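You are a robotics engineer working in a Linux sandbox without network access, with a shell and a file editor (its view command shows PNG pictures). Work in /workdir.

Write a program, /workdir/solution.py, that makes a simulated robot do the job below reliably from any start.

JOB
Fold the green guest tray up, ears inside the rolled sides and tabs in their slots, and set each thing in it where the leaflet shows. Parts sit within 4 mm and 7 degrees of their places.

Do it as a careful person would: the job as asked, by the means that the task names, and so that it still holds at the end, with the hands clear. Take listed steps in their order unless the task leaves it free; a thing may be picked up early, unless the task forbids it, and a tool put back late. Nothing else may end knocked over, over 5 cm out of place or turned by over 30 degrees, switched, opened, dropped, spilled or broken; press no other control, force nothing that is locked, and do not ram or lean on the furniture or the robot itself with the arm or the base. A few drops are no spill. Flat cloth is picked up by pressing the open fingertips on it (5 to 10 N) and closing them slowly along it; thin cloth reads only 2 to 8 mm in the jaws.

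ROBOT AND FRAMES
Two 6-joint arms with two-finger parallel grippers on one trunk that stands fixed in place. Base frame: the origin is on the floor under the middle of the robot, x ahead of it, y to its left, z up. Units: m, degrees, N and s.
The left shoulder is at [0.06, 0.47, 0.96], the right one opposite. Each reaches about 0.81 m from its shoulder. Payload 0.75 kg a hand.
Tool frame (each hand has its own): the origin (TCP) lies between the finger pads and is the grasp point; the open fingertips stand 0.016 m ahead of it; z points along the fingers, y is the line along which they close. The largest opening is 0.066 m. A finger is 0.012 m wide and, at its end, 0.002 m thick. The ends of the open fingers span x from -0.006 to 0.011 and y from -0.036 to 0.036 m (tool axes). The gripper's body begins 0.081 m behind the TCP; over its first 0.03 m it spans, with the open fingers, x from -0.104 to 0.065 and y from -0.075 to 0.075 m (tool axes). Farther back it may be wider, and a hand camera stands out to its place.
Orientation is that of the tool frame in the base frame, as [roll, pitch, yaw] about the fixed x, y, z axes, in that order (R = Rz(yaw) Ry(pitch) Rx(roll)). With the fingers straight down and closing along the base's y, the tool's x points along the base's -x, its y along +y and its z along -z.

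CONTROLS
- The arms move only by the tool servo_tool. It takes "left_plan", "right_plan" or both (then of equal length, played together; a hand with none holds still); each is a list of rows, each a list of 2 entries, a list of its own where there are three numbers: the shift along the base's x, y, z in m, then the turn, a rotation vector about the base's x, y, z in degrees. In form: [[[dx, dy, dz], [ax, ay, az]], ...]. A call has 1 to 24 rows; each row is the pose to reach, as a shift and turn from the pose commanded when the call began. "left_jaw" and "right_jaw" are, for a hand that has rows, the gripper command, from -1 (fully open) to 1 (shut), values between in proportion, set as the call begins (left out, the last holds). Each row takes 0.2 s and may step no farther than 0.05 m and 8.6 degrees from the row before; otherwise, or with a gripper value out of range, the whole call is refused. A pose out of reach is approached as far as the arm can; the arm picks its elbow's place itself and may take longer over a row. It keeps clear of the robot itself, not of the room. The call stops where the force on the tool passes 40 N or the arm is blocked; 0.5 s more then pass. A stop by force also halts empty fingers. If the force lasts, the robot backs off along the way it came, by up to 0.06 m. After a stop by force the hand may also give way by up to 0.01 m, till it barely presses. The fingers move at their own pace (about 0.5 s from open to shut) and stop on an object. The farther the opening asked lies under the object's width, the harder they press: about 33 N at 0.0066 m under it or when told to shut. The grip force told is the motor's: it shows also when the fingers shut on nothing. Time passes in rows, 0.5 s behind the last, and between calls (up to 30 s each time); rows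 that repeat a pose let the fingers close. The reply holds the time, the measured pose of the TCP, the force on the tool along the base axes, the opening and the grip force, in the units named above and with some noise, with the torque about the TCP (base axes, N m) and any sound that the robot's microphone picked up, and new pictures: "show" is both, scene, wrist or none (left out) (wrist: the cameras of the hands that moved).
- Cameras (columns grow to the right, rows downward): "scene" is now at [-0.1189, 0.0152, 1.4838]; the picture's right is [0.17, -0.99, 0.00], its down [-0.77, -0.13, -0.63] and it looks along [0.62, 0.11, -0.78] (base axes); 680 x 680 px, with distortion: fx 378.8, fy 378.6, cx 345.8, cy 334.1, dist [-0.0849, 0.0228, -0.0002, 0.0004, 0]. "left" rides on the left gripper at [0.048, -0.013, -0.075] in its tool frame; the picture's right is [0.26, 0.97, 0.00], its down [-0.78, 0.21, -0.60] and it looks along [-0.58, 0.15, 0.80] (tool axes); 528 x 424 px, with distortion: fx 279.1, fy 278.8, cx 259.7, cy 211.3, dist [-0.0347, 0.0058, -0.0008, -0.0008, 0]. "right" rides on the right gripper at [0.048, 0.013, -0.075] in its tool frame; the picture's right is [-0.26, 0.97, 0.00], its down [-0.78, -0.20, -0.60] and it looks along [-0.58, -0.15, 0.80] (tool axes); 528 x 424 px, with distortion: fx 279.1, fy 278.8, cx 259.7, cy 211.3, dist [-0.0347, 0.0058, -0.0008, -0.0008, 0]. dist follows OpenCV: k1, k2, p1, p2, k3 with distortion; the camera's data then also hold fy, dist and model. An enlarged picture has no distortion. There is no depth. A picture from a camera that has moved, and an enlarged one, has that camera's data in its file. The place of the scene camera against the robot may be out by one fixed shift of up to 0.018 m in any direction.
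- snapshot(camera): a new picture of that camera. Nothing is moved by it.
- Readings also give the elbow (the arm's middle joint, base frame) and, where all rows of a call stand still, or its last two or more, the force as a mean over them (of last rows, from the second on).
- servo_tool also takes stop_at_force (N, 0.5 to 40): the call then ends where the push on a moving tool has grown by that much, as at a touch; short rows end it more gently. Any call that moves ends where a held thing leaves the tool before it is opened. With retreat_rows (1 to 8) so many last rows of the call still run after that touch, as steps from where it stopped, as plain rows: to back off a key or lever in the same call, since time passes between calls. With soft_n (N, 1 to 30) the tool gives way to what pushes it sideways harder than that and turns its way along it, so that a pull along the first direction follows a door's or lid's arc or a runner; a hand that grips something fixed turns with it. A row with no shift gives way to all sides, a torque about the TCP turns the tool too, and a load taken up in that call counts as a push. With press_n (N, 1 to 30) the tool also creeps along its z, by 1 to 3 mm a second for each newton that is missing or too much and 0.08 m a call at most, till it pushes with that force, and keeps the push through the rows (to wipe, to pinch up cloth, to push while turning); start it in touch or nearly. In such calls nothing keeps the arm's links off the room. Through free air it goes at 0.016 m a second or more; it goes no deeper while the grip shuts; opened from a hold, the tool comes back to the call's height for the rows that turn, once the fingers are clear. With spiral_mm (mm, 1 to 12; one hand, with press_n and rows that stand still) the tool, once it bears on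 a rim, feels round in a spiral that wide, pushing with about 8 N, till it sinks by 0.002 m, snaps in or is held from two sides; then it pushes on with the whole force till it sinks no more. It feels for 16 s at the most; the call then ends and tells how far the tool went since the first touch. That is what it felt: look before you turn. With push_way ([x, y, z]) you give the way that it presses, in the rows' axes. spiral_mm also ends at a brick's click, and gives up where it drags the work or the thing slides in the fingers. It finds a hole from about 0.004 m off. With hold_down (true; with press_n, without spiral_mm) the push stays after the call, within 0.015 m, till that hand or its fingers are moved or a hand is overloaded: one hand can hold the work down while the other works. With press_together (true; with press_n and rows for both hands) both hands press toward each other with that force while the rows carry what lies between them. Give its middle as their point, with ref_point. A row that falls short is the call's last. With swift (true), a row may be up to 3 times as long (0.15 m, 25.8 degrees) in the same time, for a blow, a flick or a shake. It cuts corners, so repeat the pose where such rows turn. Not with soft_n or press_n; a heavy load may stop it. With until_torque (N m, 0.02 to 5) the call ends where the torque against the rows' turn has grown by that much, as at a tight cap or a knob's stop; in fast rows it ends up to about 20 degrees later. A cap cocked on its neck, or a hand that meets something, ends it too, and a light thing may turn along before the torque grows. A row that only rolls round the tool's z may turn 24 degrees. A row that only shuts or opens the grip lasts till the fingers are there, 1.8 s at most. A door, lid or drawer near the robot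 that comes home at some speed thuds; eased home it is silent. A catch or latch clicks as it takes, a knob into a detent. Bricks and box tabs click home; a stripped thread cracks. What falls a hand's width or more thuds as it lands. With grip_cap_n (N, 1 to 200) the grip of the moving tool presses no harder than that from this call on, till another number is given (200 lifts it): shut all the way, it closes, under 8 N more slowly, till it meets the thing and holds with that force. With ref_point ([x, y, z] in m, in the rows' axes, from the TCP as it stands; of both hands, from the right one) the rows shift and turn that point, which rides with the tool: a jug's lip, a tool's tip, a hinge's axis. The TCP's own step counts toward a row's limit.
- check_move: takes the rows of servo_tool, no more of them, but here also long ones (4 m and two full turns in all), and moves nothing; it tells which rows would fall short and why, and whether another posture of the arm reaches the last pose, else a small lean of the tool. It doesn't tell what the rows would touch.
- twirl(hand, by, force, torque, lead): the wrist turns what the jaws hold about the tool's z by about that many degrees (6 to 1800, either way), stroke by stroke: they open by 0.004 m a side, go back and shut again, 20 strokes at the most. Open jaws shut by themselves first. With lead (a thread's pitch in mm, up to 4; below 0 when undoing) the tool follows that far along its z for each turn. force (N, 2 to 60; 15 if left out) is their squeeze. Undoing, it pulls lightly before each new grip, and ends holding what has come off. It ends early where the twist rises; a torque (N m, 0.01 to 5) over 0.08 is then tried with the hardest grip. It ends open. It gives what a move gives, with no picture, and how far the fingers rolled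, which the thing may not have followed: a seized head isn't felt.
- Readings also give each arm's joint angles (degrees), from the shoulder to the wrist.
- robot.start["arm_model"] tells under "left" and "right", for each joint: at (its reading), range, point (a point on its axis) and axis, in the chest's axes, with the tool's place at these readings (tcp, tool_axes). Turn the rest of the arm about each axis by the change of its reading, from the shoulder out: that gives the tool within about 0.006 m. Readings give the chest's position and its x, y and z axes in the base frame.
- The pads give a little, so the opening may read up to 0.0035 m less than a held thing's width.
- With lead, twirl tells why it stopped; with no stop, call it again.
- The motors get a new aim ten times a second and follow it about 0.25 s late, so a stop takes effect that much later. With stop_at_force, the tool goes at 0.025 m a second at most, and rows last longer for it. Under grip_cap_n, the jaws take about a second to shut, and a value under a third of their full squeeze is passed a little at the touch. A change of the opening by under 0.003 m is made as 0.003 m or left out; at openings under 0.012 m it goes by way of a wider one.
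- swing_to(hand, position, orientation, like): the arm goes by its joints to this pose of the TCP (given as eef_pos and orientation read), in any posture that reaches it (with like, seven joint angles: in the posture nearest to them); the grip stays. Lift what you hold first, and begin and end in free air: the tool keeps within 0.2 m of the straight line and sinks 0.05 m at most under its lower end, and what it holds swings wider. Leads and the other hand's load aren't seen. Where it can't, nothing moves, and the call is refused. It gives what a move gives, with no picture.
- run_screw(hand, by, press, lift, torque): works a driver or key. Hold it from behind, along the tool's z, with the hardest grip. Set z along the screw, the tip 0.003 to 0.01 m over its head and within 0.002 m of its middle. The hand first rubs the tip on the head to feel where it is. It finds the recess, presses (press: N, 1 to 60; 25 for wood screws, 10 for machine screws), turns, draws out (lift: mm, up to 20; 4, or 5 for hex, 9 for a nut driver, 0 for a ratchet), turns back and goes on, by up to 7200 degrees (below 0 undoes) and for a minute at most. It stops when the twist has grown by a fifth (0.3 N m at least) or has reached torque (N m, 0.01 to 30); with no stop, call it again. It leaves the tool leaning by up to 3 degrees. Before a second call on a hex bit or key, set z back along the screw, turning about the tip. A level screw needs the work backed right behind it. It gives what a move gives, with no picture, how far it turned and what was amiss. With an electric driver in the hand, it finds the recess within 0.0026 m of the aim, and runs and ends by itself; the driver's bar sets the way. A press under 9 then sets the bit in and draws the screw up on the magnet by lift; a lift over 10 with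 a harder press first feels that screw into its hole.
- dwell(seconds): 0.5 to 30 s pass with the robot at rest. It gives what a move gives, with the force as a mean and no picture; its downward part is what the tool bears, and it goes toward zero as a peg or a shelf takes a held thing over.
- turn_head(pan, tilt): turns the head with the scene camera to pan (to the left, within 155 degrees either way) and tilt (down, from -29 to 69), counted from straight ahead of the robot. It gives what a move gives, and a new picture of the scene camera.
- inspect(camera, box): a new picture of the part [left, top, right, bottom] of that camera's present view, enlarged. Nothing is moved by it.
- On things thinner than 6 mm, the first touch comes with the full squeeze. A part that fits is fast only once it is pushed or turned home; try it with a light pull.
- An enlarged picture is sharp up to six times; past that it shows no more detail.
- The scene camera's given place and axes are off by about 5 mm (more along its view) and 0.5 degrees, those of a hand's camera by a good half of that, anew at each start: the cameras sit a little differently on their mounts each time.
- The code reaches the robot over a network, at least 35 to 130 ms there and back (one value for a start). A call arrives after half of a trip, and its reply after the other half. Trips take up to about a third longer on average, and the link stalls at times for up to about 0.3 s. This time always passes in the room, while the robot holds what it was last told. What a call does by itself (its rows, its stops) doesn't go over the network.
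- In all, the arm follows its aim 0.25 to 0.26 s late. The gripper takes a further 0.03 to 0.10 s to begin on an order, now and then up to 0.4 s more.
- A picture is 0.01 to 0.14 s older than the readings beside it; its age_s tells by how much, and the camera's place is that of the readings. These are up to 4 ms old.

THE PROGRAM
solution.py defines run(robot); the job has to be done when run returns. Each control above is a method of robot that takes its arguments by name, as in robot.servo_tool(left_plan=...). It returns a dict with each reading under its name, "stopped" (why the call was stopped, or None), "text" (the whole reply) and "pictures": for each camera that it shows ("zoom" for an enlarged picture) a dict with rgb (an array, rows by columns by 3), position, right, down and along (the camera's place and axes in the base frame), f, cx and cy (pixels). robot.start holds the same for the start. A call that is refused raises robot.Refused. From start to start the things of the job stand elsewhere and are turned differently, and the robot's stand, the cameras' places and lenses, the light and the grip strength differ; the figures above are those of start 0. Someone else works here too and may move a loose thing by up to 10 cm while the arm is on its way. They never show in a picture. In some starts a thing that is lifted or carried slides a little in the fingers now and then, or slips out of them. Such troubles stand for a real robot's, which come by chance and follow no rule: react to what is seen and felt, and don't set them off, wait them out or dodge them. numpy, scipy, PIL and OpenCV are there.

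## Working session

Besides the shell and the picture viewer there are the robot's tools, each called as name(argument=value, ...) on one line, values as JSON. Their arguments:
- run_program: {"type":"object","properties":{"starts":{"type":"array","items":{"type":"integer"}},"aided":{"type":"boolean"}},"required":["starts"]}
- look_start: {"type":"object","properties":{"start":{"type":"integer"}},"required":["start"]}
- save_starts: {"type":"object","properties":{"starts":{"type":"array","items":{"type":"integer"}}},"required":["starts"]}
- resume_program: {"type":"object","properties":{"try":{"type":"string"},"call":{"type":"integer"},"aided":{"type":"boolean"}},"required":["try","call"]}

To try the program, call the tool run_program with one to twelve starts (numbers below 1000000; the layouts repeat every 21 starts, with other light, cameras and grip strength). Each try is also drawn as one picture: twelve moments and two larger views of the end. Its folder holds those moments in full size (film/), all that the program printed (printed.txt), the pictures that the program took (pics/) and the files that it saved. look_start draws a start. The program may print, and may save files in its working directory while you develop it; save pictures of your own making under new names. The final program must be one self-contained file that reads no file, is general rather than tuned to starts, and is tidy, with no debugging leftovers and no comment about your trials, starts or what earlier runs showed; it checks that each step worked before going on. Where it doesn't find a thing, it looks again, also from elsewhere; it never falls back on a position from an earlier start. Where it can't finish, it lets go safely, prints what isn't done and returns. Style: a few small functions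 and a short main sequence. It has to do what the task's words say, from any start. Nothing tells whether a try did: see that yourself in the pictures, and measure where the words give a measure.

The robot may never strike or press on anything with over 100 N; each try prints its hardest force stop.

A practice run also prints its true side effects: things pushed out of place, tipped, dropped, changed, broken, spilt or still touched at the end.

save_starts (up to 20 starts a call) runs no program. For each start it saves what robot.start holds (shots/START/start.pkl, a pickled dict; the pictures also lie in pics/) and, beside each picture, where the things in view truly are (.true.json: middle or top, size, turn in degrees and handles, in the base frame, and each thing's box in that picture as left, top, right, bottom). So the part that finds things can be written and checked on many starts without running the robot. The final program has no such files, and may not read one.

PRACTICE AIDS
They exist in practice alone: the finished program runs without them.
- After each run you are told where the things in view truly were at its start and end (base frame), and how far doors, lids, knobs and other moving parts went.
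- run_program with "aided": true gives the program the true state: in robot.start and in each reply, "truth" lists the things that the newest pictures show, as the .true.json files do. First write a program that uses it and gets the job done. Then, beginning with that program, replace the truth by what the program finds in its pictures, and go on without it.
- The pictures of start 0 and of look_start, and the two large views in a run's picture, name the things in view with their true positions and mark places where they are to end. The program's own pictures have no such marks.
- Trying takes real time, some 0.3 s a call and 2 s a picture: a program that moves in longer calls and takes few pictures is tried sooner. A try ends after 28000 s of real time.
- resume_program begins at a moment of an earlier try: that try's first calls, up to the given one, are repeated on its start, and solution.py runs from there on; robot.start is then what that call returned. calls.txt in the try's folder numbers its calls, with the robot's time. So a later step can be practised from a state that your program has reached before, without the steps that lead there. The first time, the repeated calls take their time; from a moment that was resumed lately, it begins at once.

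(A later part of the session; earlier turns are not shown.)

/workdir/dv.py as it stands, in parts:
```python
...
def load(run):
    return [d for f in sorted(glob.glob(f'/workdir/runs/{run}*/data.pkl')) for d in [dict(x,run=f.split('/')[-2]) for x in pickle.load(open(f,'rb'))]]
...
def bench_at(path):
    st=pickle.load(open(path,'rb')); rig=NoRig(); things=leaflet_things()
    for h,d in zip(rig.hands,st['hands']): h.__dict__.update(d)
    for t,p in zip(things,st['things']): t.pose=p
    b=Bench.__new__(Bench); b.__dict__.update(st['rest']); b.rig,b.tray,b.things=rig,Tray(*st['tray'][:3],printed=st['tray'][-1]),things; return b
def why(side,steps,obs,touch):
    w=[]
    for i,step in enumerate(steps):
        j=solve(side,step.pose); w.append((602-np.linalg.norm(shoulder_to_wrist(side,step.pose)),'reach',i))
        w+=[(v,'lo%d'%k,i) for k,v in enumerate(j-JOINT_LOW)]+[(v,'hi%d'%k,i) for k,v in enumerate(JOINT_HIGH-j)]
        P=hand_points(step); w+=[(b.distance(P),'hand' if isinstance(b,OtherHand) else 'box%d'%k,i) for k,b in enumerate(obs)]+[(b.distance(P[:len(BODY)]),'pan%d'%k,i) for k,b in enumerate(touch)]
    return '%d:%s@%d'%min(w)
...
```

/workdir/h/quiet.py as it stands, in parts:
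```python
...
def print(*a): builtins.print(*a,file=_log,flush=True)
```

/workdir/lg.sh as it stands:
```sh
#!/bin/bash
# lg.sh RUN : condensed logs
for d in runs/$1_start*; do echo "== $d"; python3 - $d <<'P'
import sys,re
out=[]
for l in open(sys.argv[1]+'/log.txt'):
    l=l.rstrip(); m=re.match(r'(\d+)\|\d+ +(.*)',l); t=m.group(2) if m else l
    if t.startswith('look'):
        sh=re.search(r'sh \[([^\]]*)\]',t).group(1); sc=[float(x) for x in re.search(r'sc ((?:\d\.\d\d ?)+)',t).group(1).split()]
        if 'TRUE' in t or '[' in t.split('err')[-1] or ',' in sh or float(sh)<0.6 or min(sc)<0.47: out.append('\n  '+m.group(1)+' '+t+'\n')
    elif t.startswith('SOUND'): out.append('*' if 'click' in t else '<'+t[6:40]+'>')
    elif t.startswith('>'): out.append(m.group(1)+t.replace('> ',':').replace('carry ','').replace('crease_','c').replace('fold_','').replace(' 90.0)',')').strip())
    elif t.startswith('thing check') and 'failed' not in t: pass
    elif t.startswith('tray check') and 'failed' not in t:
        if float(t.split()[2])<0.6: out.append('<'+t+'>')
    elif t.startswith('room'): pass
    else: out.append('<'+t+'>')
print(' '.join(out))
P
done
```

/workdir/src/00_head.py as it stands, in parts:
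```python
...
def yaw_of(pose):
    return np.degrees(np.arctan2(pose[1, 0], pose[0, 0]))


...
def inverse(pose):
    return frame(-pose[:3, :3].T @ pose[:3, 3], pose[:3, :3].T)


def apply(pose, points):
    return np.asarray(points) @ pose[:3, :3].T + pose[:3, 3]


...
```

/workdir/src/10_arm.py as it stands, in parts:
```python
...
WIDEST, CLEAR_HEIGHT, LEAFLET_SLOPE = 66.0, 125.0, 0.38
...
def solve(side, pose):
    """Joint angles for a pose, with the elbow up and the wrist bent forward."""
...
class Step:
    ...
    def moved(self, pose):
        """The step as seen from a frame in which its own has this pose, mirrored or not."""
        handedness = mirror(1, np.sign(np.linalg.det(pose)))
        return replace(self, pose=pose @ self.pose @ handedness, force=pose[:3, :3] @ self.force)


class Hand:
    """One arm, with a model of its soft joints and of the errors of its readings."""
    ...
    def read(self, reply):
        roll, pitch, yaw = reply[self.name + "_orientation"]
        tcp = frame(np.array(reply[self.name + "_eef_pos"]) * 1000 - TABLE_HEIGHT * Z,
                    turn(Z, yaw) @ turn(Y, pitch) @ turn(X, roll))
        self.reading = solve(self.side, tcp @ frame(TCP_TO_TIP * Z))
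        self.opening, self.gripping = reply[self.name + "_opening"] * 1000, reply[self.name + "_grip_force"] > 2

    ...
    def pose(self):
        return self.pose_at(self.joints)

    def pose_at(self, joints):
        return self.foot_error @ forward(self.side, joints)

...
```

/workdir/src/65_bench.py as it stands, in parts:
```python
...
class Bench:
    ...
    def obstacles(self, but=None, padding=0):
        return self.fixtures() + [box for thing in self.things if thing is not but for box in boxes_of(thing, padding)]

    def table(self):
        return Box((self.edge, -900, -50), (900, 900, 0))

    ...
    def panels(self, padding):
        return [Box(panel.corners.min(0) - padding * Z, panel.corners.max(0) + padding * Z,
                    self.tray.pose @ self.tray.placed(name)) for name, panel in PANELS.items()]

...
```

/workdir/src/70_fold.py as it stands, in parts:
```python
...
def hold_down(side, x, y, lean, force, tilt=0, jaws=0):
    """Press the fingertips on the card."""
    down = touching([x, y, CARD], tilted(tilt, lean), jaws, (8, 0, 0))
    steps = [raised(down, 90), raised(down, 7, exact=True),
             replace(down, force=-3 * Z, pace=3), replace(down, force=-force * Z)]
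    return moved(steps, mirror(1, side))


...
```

```bash
cd /workdir; ./lg.sh 081 | cut -c1-2500; ls runs/081*/stop*
```

```text
== runs/081_start103
<edge 302 board 231 right -363 place (385.0 -80.0 0.0) leaflet (578.9 -81.0 -1.5)> 65:slide 78:wall -1 102:shift 114:cback_wall 140:wall 1 163:wall -1 185:ear -1 1 207:ear 1 1 232:shift 244:ear -1 -1 268:ear 1 -1 290:cend 1 309:cend -1 325:roll_end 1 * 360:shift 378:roll_end -1 * 410:lip balm tin (418.0 -132.3 90.3) r2 l <tray check 0.55 corr (0.8 0.1 -0.3) err (-0.6 0.0 0.1)> <lip balm tin seen (-0.4 -0.2 -0.0) true (0.0 0.0 0.0)> 433:hand lotion (420.0 -77.4 90.3) r8 l <hand lotion seen (-2.2 1.4 -0.0) true (-2.0 2.0 0.0)> 458:hand lotion (420.0 -77.4 90.3) r8 r <hand lotion seen (-0.6 0.4 0.0) true (0.0 1.0 0.0)> 487:mouthwash (419.8 -22.4 90.3) r8 r <mouthwash seen (-0.4 -2.5 -0.0) true (0.0 -2.0 0.0)> 516:mouthwash (419.8 -22.4 90.3) r8 r <mouthwash seen (1.0 -0.3 -0.0) true (1.0 -0.0 0.0)> 552:cotton pad box (366.3 -119.7 90.3) r8 r <cotton pad box seen (-0.7 0.2 -0.8) true (0.0 0.0 0.0)> 579:guest soap (365.9 -35.7 90.3) r7 l <guest soap seen (-1.0 -0.3 -0.3) true (-1.0 -1.0 0.0)> <The tray is folded and filled.> <end>
== runs/081_start89
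<edge 305 board 276 right -292 place (385.0 -25.0 0.0) leaflet (572.2 -79.2 -0.8)> 63:guest soap (354.8 217.5) r8 l 86:slide 100:slide 112:wall -1 135:shift 154:cback_wall 182:wall 1 205:ear -1 1 236:ear 1 1 266:ear -1 -1 292:ear 1 -1 <STOP stopped in row 13 (right hand): the force on the tool passed> <AT fold_ear 1 -1 right pos [ 472.  -165.9   31.5] dir [-0.03, 0.48, -0.88] goal [ 437.  -125.8   20.2] want [0. 0. 0.] jaws 46 ft [1.1, 0.7, 0.8] other ft [-0.4, 1.8, 4.8] n 15> <joints [ 26.   50.2  79.8  38.3  44.9 -85.5] from [ 25.4  56.1  68.8  35.3  52.  -83.5] to [ 31.9  51.6  79.8  38.9  44.2 -83.1] robot [27.2, 39.2, 0.0, 91.4, 35.3, 45.1, -84.0] other [444.7  28.6  23.9]> <Setback: stopped in row 13 (right hand): the force on the tool passed its limit at 40 N (the readings are from after the stop); the commanded pose is now the measured one> 323:ear 1 -1 348:cend 1 371:cend -1 392:roll_end 1 * 425:shift 448:roll_end -1 * 482:lip balm tin (413.3 -82.5 89.6) r6 l <thing check failed 0.13 [-19.6 -84.3]> <Setback: the lip balm tin is not where it was> 496:lip balm tin (413.5 -82.4 89.5) r6 l <lip balm tin seen (-0.2 0.4 0.0) true (-1.0 1.0 0.0)> 532:hand lotion (415.9 -27.5 89.6) r8 l <hand lotion seen (0.5 0.1 -0.0) true (0.0 1.0 0.0)> 566:mouthwash (416.4 27.5 89.5) r8 r <mouthwash seen (0.7 0.3 0.0) true (-0.0 1.0 0.0)> 593:cotton pad box (361.7 -69.0 89.4) r8 r <cotton pad box seen (0.7 -0.6 0.1) true (1.0 0.0 0.0)> 617:guest soap (362.4 15.0 89.4) r8 l <guest soap seen (-0.5 1.9 0.0) true (-1.0 2.0 1.0)> <The tray is folded and filled.> <end>
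== runs/081_start92
<edge 301 board 276 right -300 place (385.0 -15.0 0.0) leaflet (583.3 -33.3 0.2)> 62:slide 75:wall -1 100:shift 117:cback_wall 145:wall 1 168:ear -1 1 193:ear 1 1 <tray check 0.49 corr (1.9 -5.7 -0.2) err (0.6 -6.0 0.1)> 215:ear -1 -1 241:ear 1 -1 264:cend 1 286:shift 303:cend -1 326:roll_end 1 * 359:roll_end -1 * 395:lip balm tin (417.0 -66.5 89.6) r6 l <tray check 0.58 corr (0.2 0.6 -0.5) err (-1.5 1.0 -1.0)> <lip balm tin seen (1.0 -1.2 -0.0) true (1.0 -0.0 0.0)> 423:hand lotion (419.7 -11.6 89.6) r8 l <hand lotion seen (0.4 -1.7 0.0) true (0.0 -1.0 0.0)> 454:mouthwash (420.3 43.4 89.5) r8 r <mouthwash seen (1.6 0.8 0.0) true (1.0 1.0 0.0)> 479:cotton pad box (365.7 -52.9 89.4) r8 r <cotton pad box seen (1.0 -0.0 -0.3) true (1.0 0.0 -1.0)> 506:guest soap (366.2 31.0 89.3) r5 l <tray check 0.59 corr (-0.9 -0.5 0.1) err (-2.3 -0.1 -0.7)> <guest soap seen (-0.9 2.0 0.2) true (0.0 1.0 -1.0)> 534:guest soap (366.2 31.2 89.3) r8 l <guest soap seen (-0.0 -0.3 -0.9) true (-0.0 0.0 -1.0)> <The tray is folded and filled.> <end>
== runs/081_start96
<edge 350 board 325 right -251 place (415.8 5.0 0.0) leaflet (634.2 43.4 -0.4)> 64:mouthwash (519.8 -251.2) r8 r 88:slide 101:slide 115:slide 125:wall -1 151:shift 168:cback_wall 192:wall 1 218:wall -1 240:ear -1 1 268:ear 1 1 292:ear -1 -1 321:ear 1 -1 344:cend 1 361:cend -1 381:roll_end 1 * 412:roll_end -1 * 444:lip balm tin (445.2 -52.6 89.6) r6 l <lip balm tin seen (0.0 1.2 -0.0) true (0.0 1.0 -0.0)> 465:hand lotion (447.8 2.4 89.7) r8 l <hand lotion seen (0.5 0.2 0.0) true (1.0 -0.0 -0.0)> 497:mouthwash (448.5 57.5 89.6) r6 r <mouthwash seen (-0.1 0.2 0.0) true (0.0 0.0 -0.0)> 527:cotton pad box (393.7 -39.3 89.6) r8 r <tray check 0.59 corr (1.0 -0.4 -0.0) err (1.2 0.5 -0.4)> <cotton pad box seen (0.7 -1.7 0.0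) true (1.0 -2.0 -0.0)> 551:guest soap (394.4 45.0 89.5) r8 l <guest soap seen (-2.1 -1.5 0.8) true (-1.0 -2.0 -0.0)> 583:guest soap (394.2 44.7 89.7) r8 l <guest soap seen (-0.4 -0.4 -0.1) true (0.0 -1.0 -0.0)> <The tray is folded and filled.> <end>
runs/081_start89/stop314.pkl
runs/081_start89/stop315.png
```

View /workdir/runs/081_start89/stop315.png

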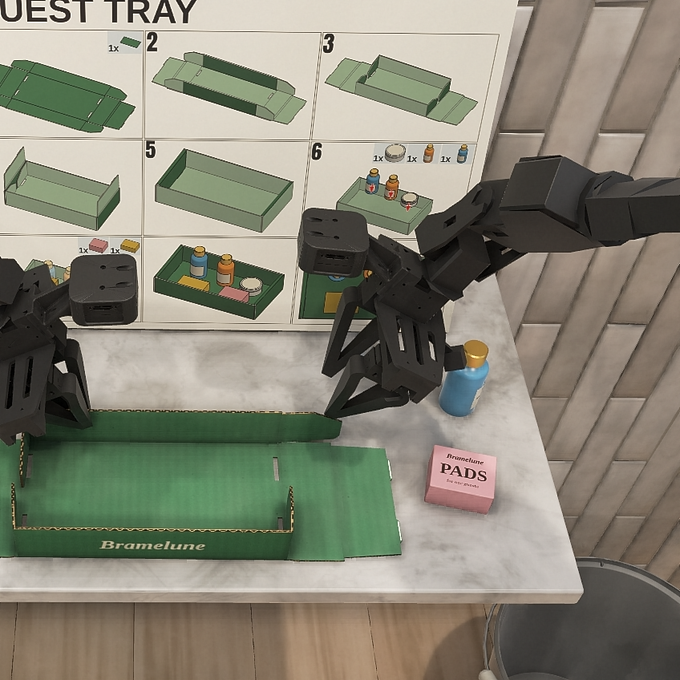

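```bash
cd /workdir && grep -B8 -A8 STOP runs/081_start89/log.txt | cut -c1-300; python3 - <<'E'
exec(open('/workdir/off.py').read())
d=pickle.load(open('runs/081_start89/stop314.pkl','rb'))
print(d['text'][:900])
h=Hand.__new__(Hand); h.__dict__.update(d['hands'][1]); P,A=d['tray']; print(P[:3,3],yaw_of(P),A); print(h.offsets)
for j,f in d['T']: print(apply(inverse(P),h.pose_at(j)[:3,3]),j)
E
```

```text
205|521 > fold_ear -1 1 
236|590   look (386.4 -27.0 -0.4) sh [0.89] sc 0.61 0.52 0.62 0.71 0.89 89 93 84 -13 -34 -34 1 0 0 1 0 0 p-1 14s err (-0.6 0.3 -0.4)
236|590 > fold_ear 1 1 
266|658   look (387.3 -27.3 0.5) sh [0.88] sc 0.63 0.53 0.61 0.74 0.89 89 88 84 -13 89 -34 1 0 0 1 0 0 p-1 16s err (-0.7 0.1 -0.4)
266|658 > fold_ear -1 -1 
274|690   room 2 -1
292|724   look (390.0 -27.2 0.7) sh [0.87] sc 0.61 0.54 0.61 0.74 0.89 89 88 84 85 89 -34 1 0 0 1 0 0 p-1 14s err (-1.0 0.2 -0.2)
292|724 > fold_ear 1 -1 
314|774 STOP stopped in row 13 (right hand): the force on the tool passed
314|774   AT fold_ear 1 -1 right pos [ 472.  -165.9   31.5] dir [-0.03, 0.48, -0.88] goal [ 437.  -125.8   20.2] want [0. 0. 0.] jaws 46 ft [1.1, 0.7, 0.8] other ft [-0.4, 1.8, 4.8] n 15
314|774      joints [ 26.   50.2  79.8  38.3  44.9 -85.5] from [ 25.4  56.1  68.8  35.3  52.  -83.5] to [ 31.9  51.6  79.8  38.9  44.2 -83.1] robot [27.2, 39.2, 0.0, 91.4, 35.3, 45.1, -84.0] other [444.7  28.6  23.9]
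Setback: stopped in row 13 (right hand): the force on the tool passed its limit at 40 N (the readings are from after the stop); the commanded pose is now the measured one
323|789   look (388.4 -21.8 -0.9) sh [0.87] sc 0.63 0.54 0.61 0.74 0.89 89 90 84 85 89 -16 1 0 0 1 0 0 p-1 13s err (-0.6 0.5 0.2)
323|789 > fold_ear 1 -1 
348|850   look (390.0 -19.1 -2.3) sh [0.87] sc 0.61 0.51 0.61 0.71 0.89 88 90 84 85 89 86 1 0 0 1 0 0 p-1 14s err (-0.0 0.3 -0.2)
348|850 > crease_end 1 
371|915   look (392.1 -21.5 -2.6) sh [0.87] sc 0.63 0.53 0.61 0.74 0.89 88 90 84 85 88 86 37 1 1 1 0 0 p-1 14s err (-0.8 -0.2 -0.5)
clock: 774.0
left_eef_pos: [0.4459, 0.0408, 0.7786]
left_orientation: [-176.9, 28.9, 93.0]
left_ft_force: [-0.4, 1.8, 4.8]
left_ft_torque: [-0.04, -0.07, 0.01]
left_opening: 0.0008
left_grip_force: 33.4
left_joint angles: [40.3, 47.9, 0.0, 75.2, 34.0, 43.8, -69.7]
left_elbow: [0.2599, 0.2999, 1.117]
right_eef_pos: [0.464, -0.1708, 0.7806]
right_orientation: [175.7, 25.8, -94.2]
right_ft_force: [1.1, 0.7, 0.8]
right_ft_torque: [0.04, 0.01, -0.02]
right_opening: 0.046
right_grip_force: 0.4
right_joint angles: [27.2, 39.2, 0.0, 91.4, 35.3, 45.1, -84.0]
right_elbow: [0.2699, -0.362, 1.1551]
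left joints allow a turn about the tool's z of: [100.0, -240.0]
right joints allow a turn about the tool's z of: [260.0, -90.0]
chest position: [-0.0002, 0.0003, 0.9599]
chest axes: [[1.0, 0.0001, 0.0002], [-0.0001, 1.0, -0.0001], [-0.0002, 0.0001, 1.0]]
head pan, tilt: [0.0, 51.9]
stops so far: 1, the ha
[390.4  -24.24   0.  ] -0.8742805185550425 {'base': 0.0, ('wall', -1): np.int64(89), ('wall', 1): 90, ('ear', -1, 1): 84, ('ear', -1, -1): np.int64(85), ('ear', 1, 1): np.int64(89), ('ear', 1, -1): np.int64(-34), ('outer', 1): np.float64(1.0), ('top', 1): 0.0, ('inner', 1): 0.0, ('outer', -1): np.float64(1.0), ('top', -1): 0.0, ('inner', -1): 0.0}
[-1.13 -0.25 -0.32  2.97 -0.13 -1.39]
[  98.65 -130.85   20.2 ] [ 25.83  55.89  70.79  35.88  50.78 -84.41]
[  93.15 -130.85   20.2 ] [ 26.12  55.12  72.37  36.3   49.98 -84.8 ]
[  87.65 -130.85   20.2 ] [ 26.42  54.37  73.93  36.73  49.19 -85.18]
[  82.15 -130.85   20.2 ] [ 26.72  53.64  75.45  37.16  48.42 -85.55]
[  76.65 -130.85   20.2 ] [ 27.03  52.92  76.94  37.61  47.67 -85.93]
[  71.15 -130.85   20.2 ] [ 27.34  52.21  78.4   38.07  46.92 -86.31]
[  67.15 -128.1    20.2 ] [ 27.87  51.9   79.06  38.32  46.4  -86.17]
[  63.15 -125.35   20.2 ] [ 28.41  51.59  79.7   38.57  45.89 -86.02]
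[  59.15 -122.6    20.2 ] [ 28.95  51.29  80.33  38.81  45.38 -85.86]
[  55.15 -119.85   20.2 ] [ 29.49  51.01  80.93  39.06  44.88 -85.7 ]
[  53.4 -115.1   20.2] [ 30.11  51.14  80.67  39.03  44.69 -85.07]
[  51.65 -110.35   20.2 ] [ 30.72  51.28  80.38  38.99  44.51 -84.44]
[  49.9 -105.6   20.2] [ 31.34  51.43  80.08  38.93  44.34 -83.79]
[  48.15 -100.85   20.2 ] [ 31.95  51.59  79.76  38.87  44.18 -83.14]
[  48.15 -100.85   20.2 ] [ 31.95  51.59  79.76  38.87  44.18 -83.14]
```

```bash
cd /workdir && cat > calls.py <<'E'
import sys
L=[l.split() for l in open(sys.argv[1]+'/calls.txt') if l[0].isdigit()]
o='';last=0
for n,t,_,c in [l[:4] for l in L]:
    t=float(t)
    if c=='turn_head': o+='\n%s@%d H'%(n,t)
    else: o+={'servo_tool':' %.0f'%(t-last),'inspect':'z','snapshot':' S','dwell':' D'}.get(c,c)
    last=t
print(o)
E
python3 calls.py runs/080_start96; grep -n 'AT_REST' src_bak_0810/35_state.py | head -3
```

```text
 4 4
3@10 Hz
5@11 Hz 6 1 1 1 S 2 S 3 S 6 1 1 1 1 S 5 S 4 S 4 1 1 1 1 1 1 S 4 S 6 3 6 2 1 1 1 S 2 S 2 S 6 1 1 S 5 S 4 S 4 1 1 S 4 S 5zzz
66@152 Hzzz 14 4 3 S 3 1 3 1 1 1 3 2 3 1 1 1 3 1 1 1 1 2 3 6 4
95@218 Hzzz 14 S 3 1 1 1 1 1 2 5
109@254 Hzzz 14 S 3 1 1 1 1 1 1 1 2 5
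125@292 Hzzz 14 S 3 1 1 1 1 1 1 2 5
140@327 Hzzz 14 S 3 1 1 1 1 1 1 1 2 5
156@364 Hzzz 10 5 S 3 1 1 1 1 1 1 1 2 5
173@403 Hzzz 9 5 S 3 1 1 1 1 1 1 1 2 5
190@440 Hzzz 9 5 1 S 3 1 1 1 1 1 5 3 1 5
208@486 Hzzz 9 6 1 S 2 5
218@514 Hzzz 9 5 1 S 3 1 1 1 1 1 1 5 1 5 1
237@556 Hzzz 13 1 S 3 1 1 5 5 1
250@593 Hzzz 13 S 3 2 6 1 S 3 1 1 1 2 1 5 1 D 3 3 6 1 5
275@666 Hzzz 13 S 3 1 2 1 1 4 1 1 1 1 1 2 5
294@711 Hzzz 13 S 3 1 1 2 5 S 3 1 1 2 1 1 1 5 2 D 3 2 2 2 5 4
322@790 Hzzz 13 S 3 2 5 S 3 1 2 1 1 5 D 3 3 5 4
343@858 Hzzz 12 S 3 1 2 2 5 S 3 1 4 2 1 1 2 1 2 5 5
366@920 Hzzz 13 S 3 2 2 4 S 3 1 1 1 4 2 1 1 2 1 2 5 4
390@985 Hzzz 13 S 3 1 1 2 1 2 5 S 3 1 4 2 1 1 2 1 2 5 5
415@1049 Hzzz 13 S 3 2 2 4 S 3 1 1 1 4 2 1 1 3 1 2 5 5
439@1113 Hzzz 12 1 S 3 1 1 1 1 2 1 1 5 5 D 5 1 2 5 1
462@1180 Hzzz 12 1 S 3 1 2 1 1 1 5 5 D 5 1 2 5 1
483@1244 Hzzz 13 S 3 2 2 4 S 3 1 3 1 1 1 4 1 2 1 1 2 1 1 5 2 1 2 4 5
514@1320 Hzzz 12 S 3 1 1 2 1 2 4 S 3 3 1 1 1 4 1 2 1 1 2 1 1 6 2 1 2 4 4
547@1396 Hzzz 11 2 1 1 S 2 3 3 5 S 3 3 1 3 5 2
567@1447 Hzzz 13 2 3 S 2 1 1 3 1 3 5 2 S 3 1 1 1 1 1 1 3 1 1 1 1 1 3 5
599@1513 Hzzz 12 4 3 S 2 3 1 3 5 5 1 S 3 1 1 1 1 1 3 1 1 1 1 3 6 2
629@1582 Hzzz 12 3 1 1 S 4 1 1 1 3 1 1 3 3 S 3 1 1 3 1 1 3 5
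656@1640 Hzzz 14 4 3 1 1 S 4 1 3 1 1 1 3 3 S 3 3 2 3 5 3
681@1702 Hzzz
```

```bash
cd /workdir && cat > t83.py <<'E'
exec(open('dv.py').read())
for r in ('069','071','081'):
  for f in sorted(glob.glob(f'runs/{r}*/data.pkl')):
    o=[]
    for d in pickle.load(open(f,'rb')):
        if d['kind']=='scene':
            A,B=d['tray'][1],d['belief'][1]; E=[k for k in A if k[0]=='ear']
            if all(A['wall',f]>75 for f in (-1,1)) and all(A[k]<20 for k in E): o=['%d/%d'%(A[k],B[k]) for k in E]
    print(f[5:-9],*o,end=' ; ')
E
OMP_NUM_THREADS=1 python3 t83.py
```

```text
069_start21 -9/-10 -9/-11 -4/-4 -4/-3 ; 069_start22 -20/-22 -20/-21 -12/-12 -12/-12 ; 069_start31 ; 069_start33 -23/-24 -23/-25 0/0 0/0 ; 069_start35 -21/-22 -21/-22 0/0 0/0 ; 069_start37 -16/-18 -16/-17 -8/-8 -8/-8 ; 069_start39 -7/-9 -7/-9 -10/-8 -10/-8 ; 069_start40 -12/-12 -12/-13 -22/-23 -22/-22 ; 071_start31 -25/-27 -25/-26 -11/-12 -11/-12 ; 071_start40 -10/-12 -10/-12 -24/-24 -24/-24 ; 071_start44 -11/-12 -11/-12 -8/-8 -8/-8 ; 071_start45 -8/-9 -8/-9 -8/-8 -8/-8 ; 071_start47 -9/-10 -9/-10 -20/-20 -20/-20 ; 071_start48 -16/-18 -16/-18 -18/-17 -18/-18 ; 071_start50 -16/-18 -16/-18 -23/-24 -23/-24 ; 071_start55 ; 071_start57 -8/-9 -8/-9 -28/-29 -28/-29 ; 071_start59 -12/-13 -12/-13 -27/-28 -27/-28 ; 081_start103 -12/-14 -12/-13 -13/-13 -13/-13 ; 081_start89 -12/-13 -12/-13 -34/-34 -34/-34 ; 081_start92 -15/-16 -15/-16 -15/-16 -15/-16 ; 081_start96 -16/-17 -16/-18 -5/-4 -5/-4 ; 
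```

```bash
cd /workdir && cat > solution.py <<'E'
def run(robot):
    print(robot.start["text"][:1300])
E
ls runs/080_start96/pics | sed -n '1,400p' | grep -E '^(09[5-9]|10[0-9])_.*png' | tr '\n' ' '; cat runs/080_start96/pics/100_*.json | head -40 | tr -d ' \n'
```

```text
cat: 'runs/080_start96/pics/100_*.json': No such file or directory
```

resume_program(try="080_start96", call=106)

```text
start 96: the program ran to its end; ended at 246 s after 0 calls; force stops 0; side effects: none; picture: runs/082_start96/film.png
truly, at the start (base frame, m): green guest tray middle [0.506, 0.007, 0.741], turned -107.0 degrees; mouthwash middle [0.478, -0.241, 0.776], turned -27.0 degrees; hand lotion middle [0.576, 0.253, 0.776], turned 131.0 degrees; guest soap middle [0.429, 0.269, 0.751], turned 90.0 degrees; cotton pad box middle [0.398, -0.233, 0.752], turned 81.0 degrees; lip balm tin middle [0.508, 0.265, 0.75], turned 153.0 degrees; green guest tray right front ear middle [0.397, -0.093, 0.741], turned to 0.0 degrees (shut 90.0, open 0.0); green guest tray right inner wall middle [0.456, -0.159, 0.741], turned to -0.0 degrees (shut 90.0, open 0.0); green guest tray right wall top middle [0.462, -0.137, 0.741], turned to -0.0 degrees (shut 90.0, open 0.0); green guest tray left front ear middle [0.47, 0.15, 0.741], turned to -0.0 degrees (shut 90.0, open 0.0); green guest tray right outer wall middle [0.469, -0.115, 0.741], turned to 0.0 degrees (shut 90.0, open 0.0); green guest tray front wall middle [0.432, 0.029, 0.741], turned to -0.0 degrees (shut 90.0, open 0.0); green guest tray right back ear middle [0.541, -0.137, 0.741], turned to -0.0 degrees (shut 90.0, open 0.0); green guest tray left outer wall middle [0.542, 0.128, 0.741], turned to 0.0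 degrees (shut 90.0, open 0.0); small trim ring middle [0.422, 0.369, 0.754], turned -90.0 degrees; green guest tray left wall top middle [0.549, 0.151, 0.741], turned to -0.0 degrees (shut 90.0, open 0.0)
truly, at the end (base frame, m): green guest tray middle [0.506, 0.007, 0.741], turned -107.0 degrees; mouthwash middle [0.521, -0.249, 0.776], turned -42.0 degrees; hand lotion middle [0.576, 0.253, 0.776], turned 131.0 degrees; guest soap middle [0.429, 0.269, 0.751], turned 90.0 degrees; cotton pad box middle [0.398, -0.233, 0.752], turned 81.0 degrees; lip balm tin middle [0.508, 0.265, 0.75], turned 153.0 degrees; green guest tray back wall middle [0.58, -0.015, 0.741], turned to 0.0 degrees (shut 90.0, open 0.0); green guest tray front wall middle [0.432, 0.029, 0.741], turned to -0.0 degrees (shut 90.0, open 0.0); green guest tray left outer wall middle [0.542, 0.128, 0.741], turned to 0.0 degrees (shut 90.0, open 0.0); green guest tray left wall top middle [0.549, 0.151, 0.741], turned to 0.0 degrees (shut 90.0, open 0.0); green guest tray left back ear middle [0.615, 0.107, 0.741], turned to 0.0 degrees (shut 90.0, open 0.0); green guest tray left front ear middle [0.47, 0.151, 0.741], turned to -0.0 degrees (shut 90.0, open 0.0); green guest tray right outer wall middle [0.469, -0.115, 0.741], turned to 0.0 degrees (shut 90.0, open 0.0); green guest tray left inner wall middle [0.556, 0.173, 0.741], turned to 0.0 degrees (shut 90.0, open 0.0); green guest tray right back ear middle [0.541, -0.137, 0.741], turned to 0.0 degrees (shut 90.0, open 0.0); green guest tray right front ear middle [0.397, -0.093, 0.741], turned to -0.0 degrees (shut 90.0, open 0.0)
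truly, parts that move: green guest tray right front ear turns from 90 (shut) to 0 (open) degrees: 0 at the start, 0 to 0 on the way, -0 at the end; green guest tray right inner wall turns from 90 (shut) to 0 (open) degrees: -0 at the start, -0 to -0 on the way, -0 at the end; green guest tray right wall top turns from 90 (shut) to 0 (open) degrees: -0 at the start, -0 to -0 on the way, -0 at the end; green guest tray left front ear turns from 90 (shut) to 0 (open) degrees: -0 at the start, -0 to -0 on the way, -0 at the end; green guest tray right outer wall turns from 90 (shut) to 0 (open) degrees: 0 at the start, 0 to 0 on the way, 0 at the end; green guest tray front wall turns from 90 (shut) to 0 (open) degrees: -0 at the start, -0 to -0 on the way, -0 at the end; green guest tray right back ear turns from 90 (shut) to 0 (open) degrees: -0 at the start, -0 to -0 on the way, 0 at the end; green guest tray left outer wall turns from 90 (shut) to 0 (open) degrees: 0 at the start, 0 to 0 on the way, 0 at the end
clock: 246.0
left_eef_pos: [0.5161, 0.0301, 0.7692]
left_orientation: [-179.1, 37.1, 72.2]
left_ft_force: [6.4, -3.9, -0.5]
left_ft_torque: [0.1, 0.04, -0.07]
left_opening: 0.066
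left_grip_force: 0.1
left_joint angles: [33.4, 70.6, 0.0, 33.8, 38.4, 70.0, -86.6]
left_elbow: [0.313, 0.3039, 1.0031]
left hand out of reach, approached as far as the arm can: row 1 (row 1: joint 2 at its end (1 is at the shoulder); short by 0.008 m and 1.0 degrees)
right_eef_pos: [0.3328, -0.4493, 0.9501]
right_orientation: [-178.7, 1.4, -155.0]
right_ft_force: [-1.7, -0.5, 0.2]
right_ft_torque: [0.03, 0.07, -0.03]
right_opening: 0.066
right_grip_force: 0.1
right_joint angles: [4.8, -12.9, 0.0, 125.6, -0.8, 65.6, -19.9]
right_elbow: [0.0509, -0.471, 1.266]
left joints allow a turn about the tool's z of: [80.0, -260.0]
right joints allow a turn about the tool's z of: [190.0, -150.0]
chest position: [-0.0001, -0.0001, 0.9597]
chest axes: [[1.0, 0.0, 0.0], [0.0, 1.0, 0.0], [0.0, 0.0, 1.0]]
head pan, tilt: [0.0, 52.0]
```

```bash
cd /workdir && cat > t84.py <<'E'
exec(open('dv.py').read())
st=pickle.load(open('shots/0/start.pkl','rb')); print([j['range'] for j in st['arm_model']['left']['joints']] if 'joints' in st['arm_model']['left'] else st['arm_model']['left'])
b=bench_at('runs/081_start96/ck88.pkl'); print(b.tray.pose[:3,3],yaw_of(b.tray.pose))
for side in (1,-1):
  for x in (0,-14):
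    print(side,x,[why(side,moved(hold_down(side,x,20,lean,5,jaws=WIDEST),b.tray.pose),b.obstacles(padding=8),b.panels(1)+[b.table()]) for lean in (15,25,5,35)])
for lean in (15,25,5,35): print(lean,solve(1,moved(hold_down(1,0,20,lean,5,jaws=WIDEST),b.tray.pose)[1].pose))
print(b.rig.hands[0].offsets)
E
OMP_NUM_THREADS=1 python3 t84.py; grep -h 'room' runs/071*/log.txt runs/081*/log.txt | awk '{print $3}' | sort -n | uniq -c; grep -B3 'room -' runs/071*/log.txt runs/081*/log.txt | grep '>\|room' | cut -c1-80; ls runs/080_start96/pics | tail -3
```

```text
{'at': [27.78, 9.9, 0.0, 81.53, -0.01, 89.41, 27.54], 'range': [[-175.0, 175.0], [-104.0, 70.0], [0.0, 0.0], [2.0, 178.0], [-175.0, 175.0], [-105.0, 126.0], [-175.0, 175.0]], 'point': [[0.06, 0.47, -0.048], [0.06, 0.47, 0.0], [0.06, 0.47, 0.0], [0.1575, 0.4186, 0.2853], [0.3344, 0.3254, 0.2803], [0.4229, 0.2788, 0.2778], [0.4215, 0.2796, 0.1731]], 'axis': [[0.0, 0.0, -1.0], [0.4661, 0.8847, 0.0], [0.0, 0.0, 0.0], [0.4661, 0.8847, 0.0], [-0.8845, 0.4659, 0.0249], [0.4661, 0.8847, 0.0002], [0.0128, -0.007, 0.9999]], 'slides': [False, False, False, False, False, False, False], 'tcp': [0.4204, 0.2802, 0.0781], 'tool_axes': [[-0.9999, 0.0033, 0.012], [0.0034, 1.0, 0.0069], [-0.012, 0.007, -0.9999]]}
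[505.65   4.73   0.  ] -16.992224380997463
1 0 ['-17:reach@0', '-5:hi1@2', '-33:reach@0', '-1:hi1@2']
1 -14 ['-4:reach@0', '1:hi1@2', '-21:reach@0', '2:hi1@2']
-1 0 ['0:hi1@2', '9:hi1@2', '-27:reach@0', '13:hi1@2']
-1 -14 ['3:hi1@2', '10:hi1@2', '-21:reach@0', '14:hi1@2']
15 [-40.68  89.06   2.08 -13.82  82.92  67.31]
25 [-37.55  83.63  15.27 -24.4   73.33  74.94]
5 [-43.79  88.59   2.08  -4.47  87.08  63.35]
35 [-34.52  80.03  26.05 -36.5   66.87  85.12]
[-1.23 -0.03  0.12  2.51 -1.53 -1.86]
      1 -2
      4 -1
      2 0
      1 1
      2 2
runs/071_start44/log.txt-156|420 > fold_ear -1 1 
runs/071_start44/log.txt-179|480 > fold_ear 1 1 
runs/071_start44/log.txt:184|508   room -1 1
runs/071_start45/log.txt-266|644 > fold_ear -1 -1 
runs/071_start45/log.txt-292|704 > fold_ear 1 -1 
runs/071_start45/log.txt:300|729   room -1 -1
runs/071_start48/log.txt-142|374 > fold_wall 1 
runs/071_start48/log.txt-166|442 > fold_ear -1 1 
runs/071_start48/log.txt:174|471   room -1 1
runs/071_start48/log.txt-190|504 > fold_ear 1 1 
runs/071_start48/log.txt-215|566 > fold_ear -1 -1 
runs/071_start48/log.txt:221|594   room -1 -1
runs/081_start96/log.txt-88|203 > slide 
runs/081_start96/log.txt:88|203   room -2 1
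730_zoom.png
731_zoom.json
731_zoom.png
```

resume_program(try="080_start96", call=107)

```text
start 96: the program ran to its end; ended at 248 s after 0 calls; force stops 0; side effects: none; picture: runs/083_start96/film.png
truly, at the start (base frame, m): green guest tray middle [0.506, 0.007, 0.741], turned -107.0 degrees; mouthwash middle [0.478, -0.241, 0.776], turned -27.0 degrees; hand lotion middle [0.576, 0.253, 0.776], turned 131.0 degrees; guest soap middle [0.429, 0.269, 0.751], turned 90.0 degrees; cotton pad box middle [0.398, -0.233, 0.752], turned 81.0 degrees; lip balm tin middle [0.508, 0.265, 0.75], turned 153.0 degrees; green guest tray right front ear middle [0.397, -0.093, 0.741], turned to 0.0 degrees (shut 90.0, open 0.0); green guest tray right inner wall middle [0.456, -0.159, 0.741], turned to -0.0 degrees (shut 90.0, open 0.0); green guest tray right wall top middle [0.462, -0.137, 0.741], turned to -0.0 degrees (shut 90.0, open 0.0); green guest tray left front ear middle [0.47, 0.15, 0.741], turned to -0.0 degrees (shut 90.0, open 0.0); green guest tray right outer wall middle [0.469, -0.115, 0.741], turned to 0.0 degrees (shut 90.0, open 0.0); green guest tray front wall middle [0.432, 0.029, 0.741], turned to -0.0 degrees (shut 90.0, open 0.0); green guest tray right back ear middle [0.541, -0.137, 0.741], turned to -0.0 degrees (shut 90.0, open 0.0); green guest tray left outer wall middle [0.542, 0.128, 0.741], turned to 0.0 degrees (shut 90.0, open 0.0); small trim ring middle [0.422, 0.369, 0.754], turned -90.0 degrees; green guest tray left wall top middle [0.549, 0.151, 0.741], turned to -0.0 degrees (shut 90.0, open 0.0)
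truly, at the end (base frame, m): green guest tray middle [0.506, 0.007, 0.741], turned -107.0 degrees; mouthwash middle [0.521, -0.249, 0.776], turned -42.0 degrees; hand lotion middle [0.576, 0.253, 0.776], turned 131.0 degrees; guest soap middle [0.429, 0.269, 0.751], turned 90.0 degrees; cotton pad box middle [0.398, -0.233, 0.752], turned 81.0 degrees; lip balm tin middle [0.508, 0.265, 0.75], turned 153.0 degrees; green guest tray front wall middle [0.432, 0.029, 0.741], turned to -0.0 degrees (shut 90.0, open 0.0); green guest tray back wall middle [0.58, -0.015, 0.741], turned to 0.0 degrees (shut 90.0, open 0.0); green guest tray left outer wall middle [0.542, 0.128, 0.741], turned to 0.0 degrees (shut 90.0, open 0.0); guest tray leaflet middle [0.688, 0.044, 0.888], turned -90.0 degrees; green guest tray left wall top middle [0.549, 0.151, 0.741], turned to 0.0 degrees (shut 90.0, open 0.0); green guest tray left front ear middle [0.47, 0.151, 0.741], turned to -0.0 degrees (shut 90.0, open 0.0); green guest tray left back ear middle [0.615, 0.107, 0.741], turned to 0.0 degrees (shut 90.0, open 0.0); green guest tray right outer wall middle [0.469, -0.115, 0.741], turned to 0.0 degrees (shut 90.0, open 0.0); green guest tray left inner wall middle [0.556, 0.173, 0.741], turned to 0.0 degrees (shut 90.0, open 0.0); green guest tray right front ear middle [0.397, -0.093, 0.741], turned to -0.0 degrees (shut 90.0, open 0.0)
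truly, parts that move: green guest tray right front ear turns from 90 (shut) to 0 (open) degrees: 0 at the start, 0 to 0 on the way, -0 at the end; green guest tray right inner wall turns from 90 (shut) to 0 (open) degrees: -0 at the start, -0 to -0 on the way, -0 at the end; green guest tray right wall top turns from 90 (shut) to 0 (open) degrees: -0 at the start, -0 to -0 on the way, -0 at the end; green guest tray left front ear turns from 90 (shut) to 0 (open) degrees: -0 at the start, -0 to -0 on the way, -0 at the end; green guest tray right outer wall turns from 90 (shut) to 0 (open) degrees: 0 at the start, 0 to 0 on the way, 0 at the end; green guest tray front wall turns from 90 (shut) to 0 (open) degrees: -0 at the start, -0 to -0 on the way, -0 at the end; green guest tray right back ear turns from 90 (shut) to 0 (open) degrees: -0 at the start, -0 to -0 on the way, 0 at the end; green guest tray left outer wall turns from 90 (shut) to 0 (open) degrees: 0 at the start, 0 to 0 on the way, 0 at the end
clock: 248.2
left_eef_pos: [0.514, 0.03, 0.8586]
left_orientation: [-178.8, 37.4, 72.1]
left_ft_force: [0.4, -0.1, -4.4]
left_ft_torque: [-0.15, -0.08, 0.12]
left_opening: 0.066
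left_grip_force: 0.1
left_joint angles: [33.4, 62.8, 0.0, 32.4, 37.2, 77.7, -80.9]
left_elbow: [0.306, 0.3079, 1.0441]
right_eef_pos: [0.3327, -0.4484, 0.9484]
right_orientation: [-179.2, 1.2, -154.5]
right_ft_force: [-3.5, -0.2, -0.3]
right_ft_torque: [-0.05, -0.2, 0.0]
right_opening: 0.066
right_grip_force: 0.1
right_joint angles: [4.8, -12.5, 0.0, 125.6, -0.4, 65.6, -20.6]
right_elbow: [0.0529, -0.471, 1.266]
left joints allow a turn about the tool's z of: [90.0, -250.0]
right joints allow a turn about the tool's z of: [190.0, -150.0]
chest position: [-0.0001, -0.0001, 0.9597]
chest axes: [[1.0, 0.0, 0.0], [0.0, 1.0, 0.0], [0.0, 0.0, 1.0]]
head pan, tilt: [0.0, 52.0]
```

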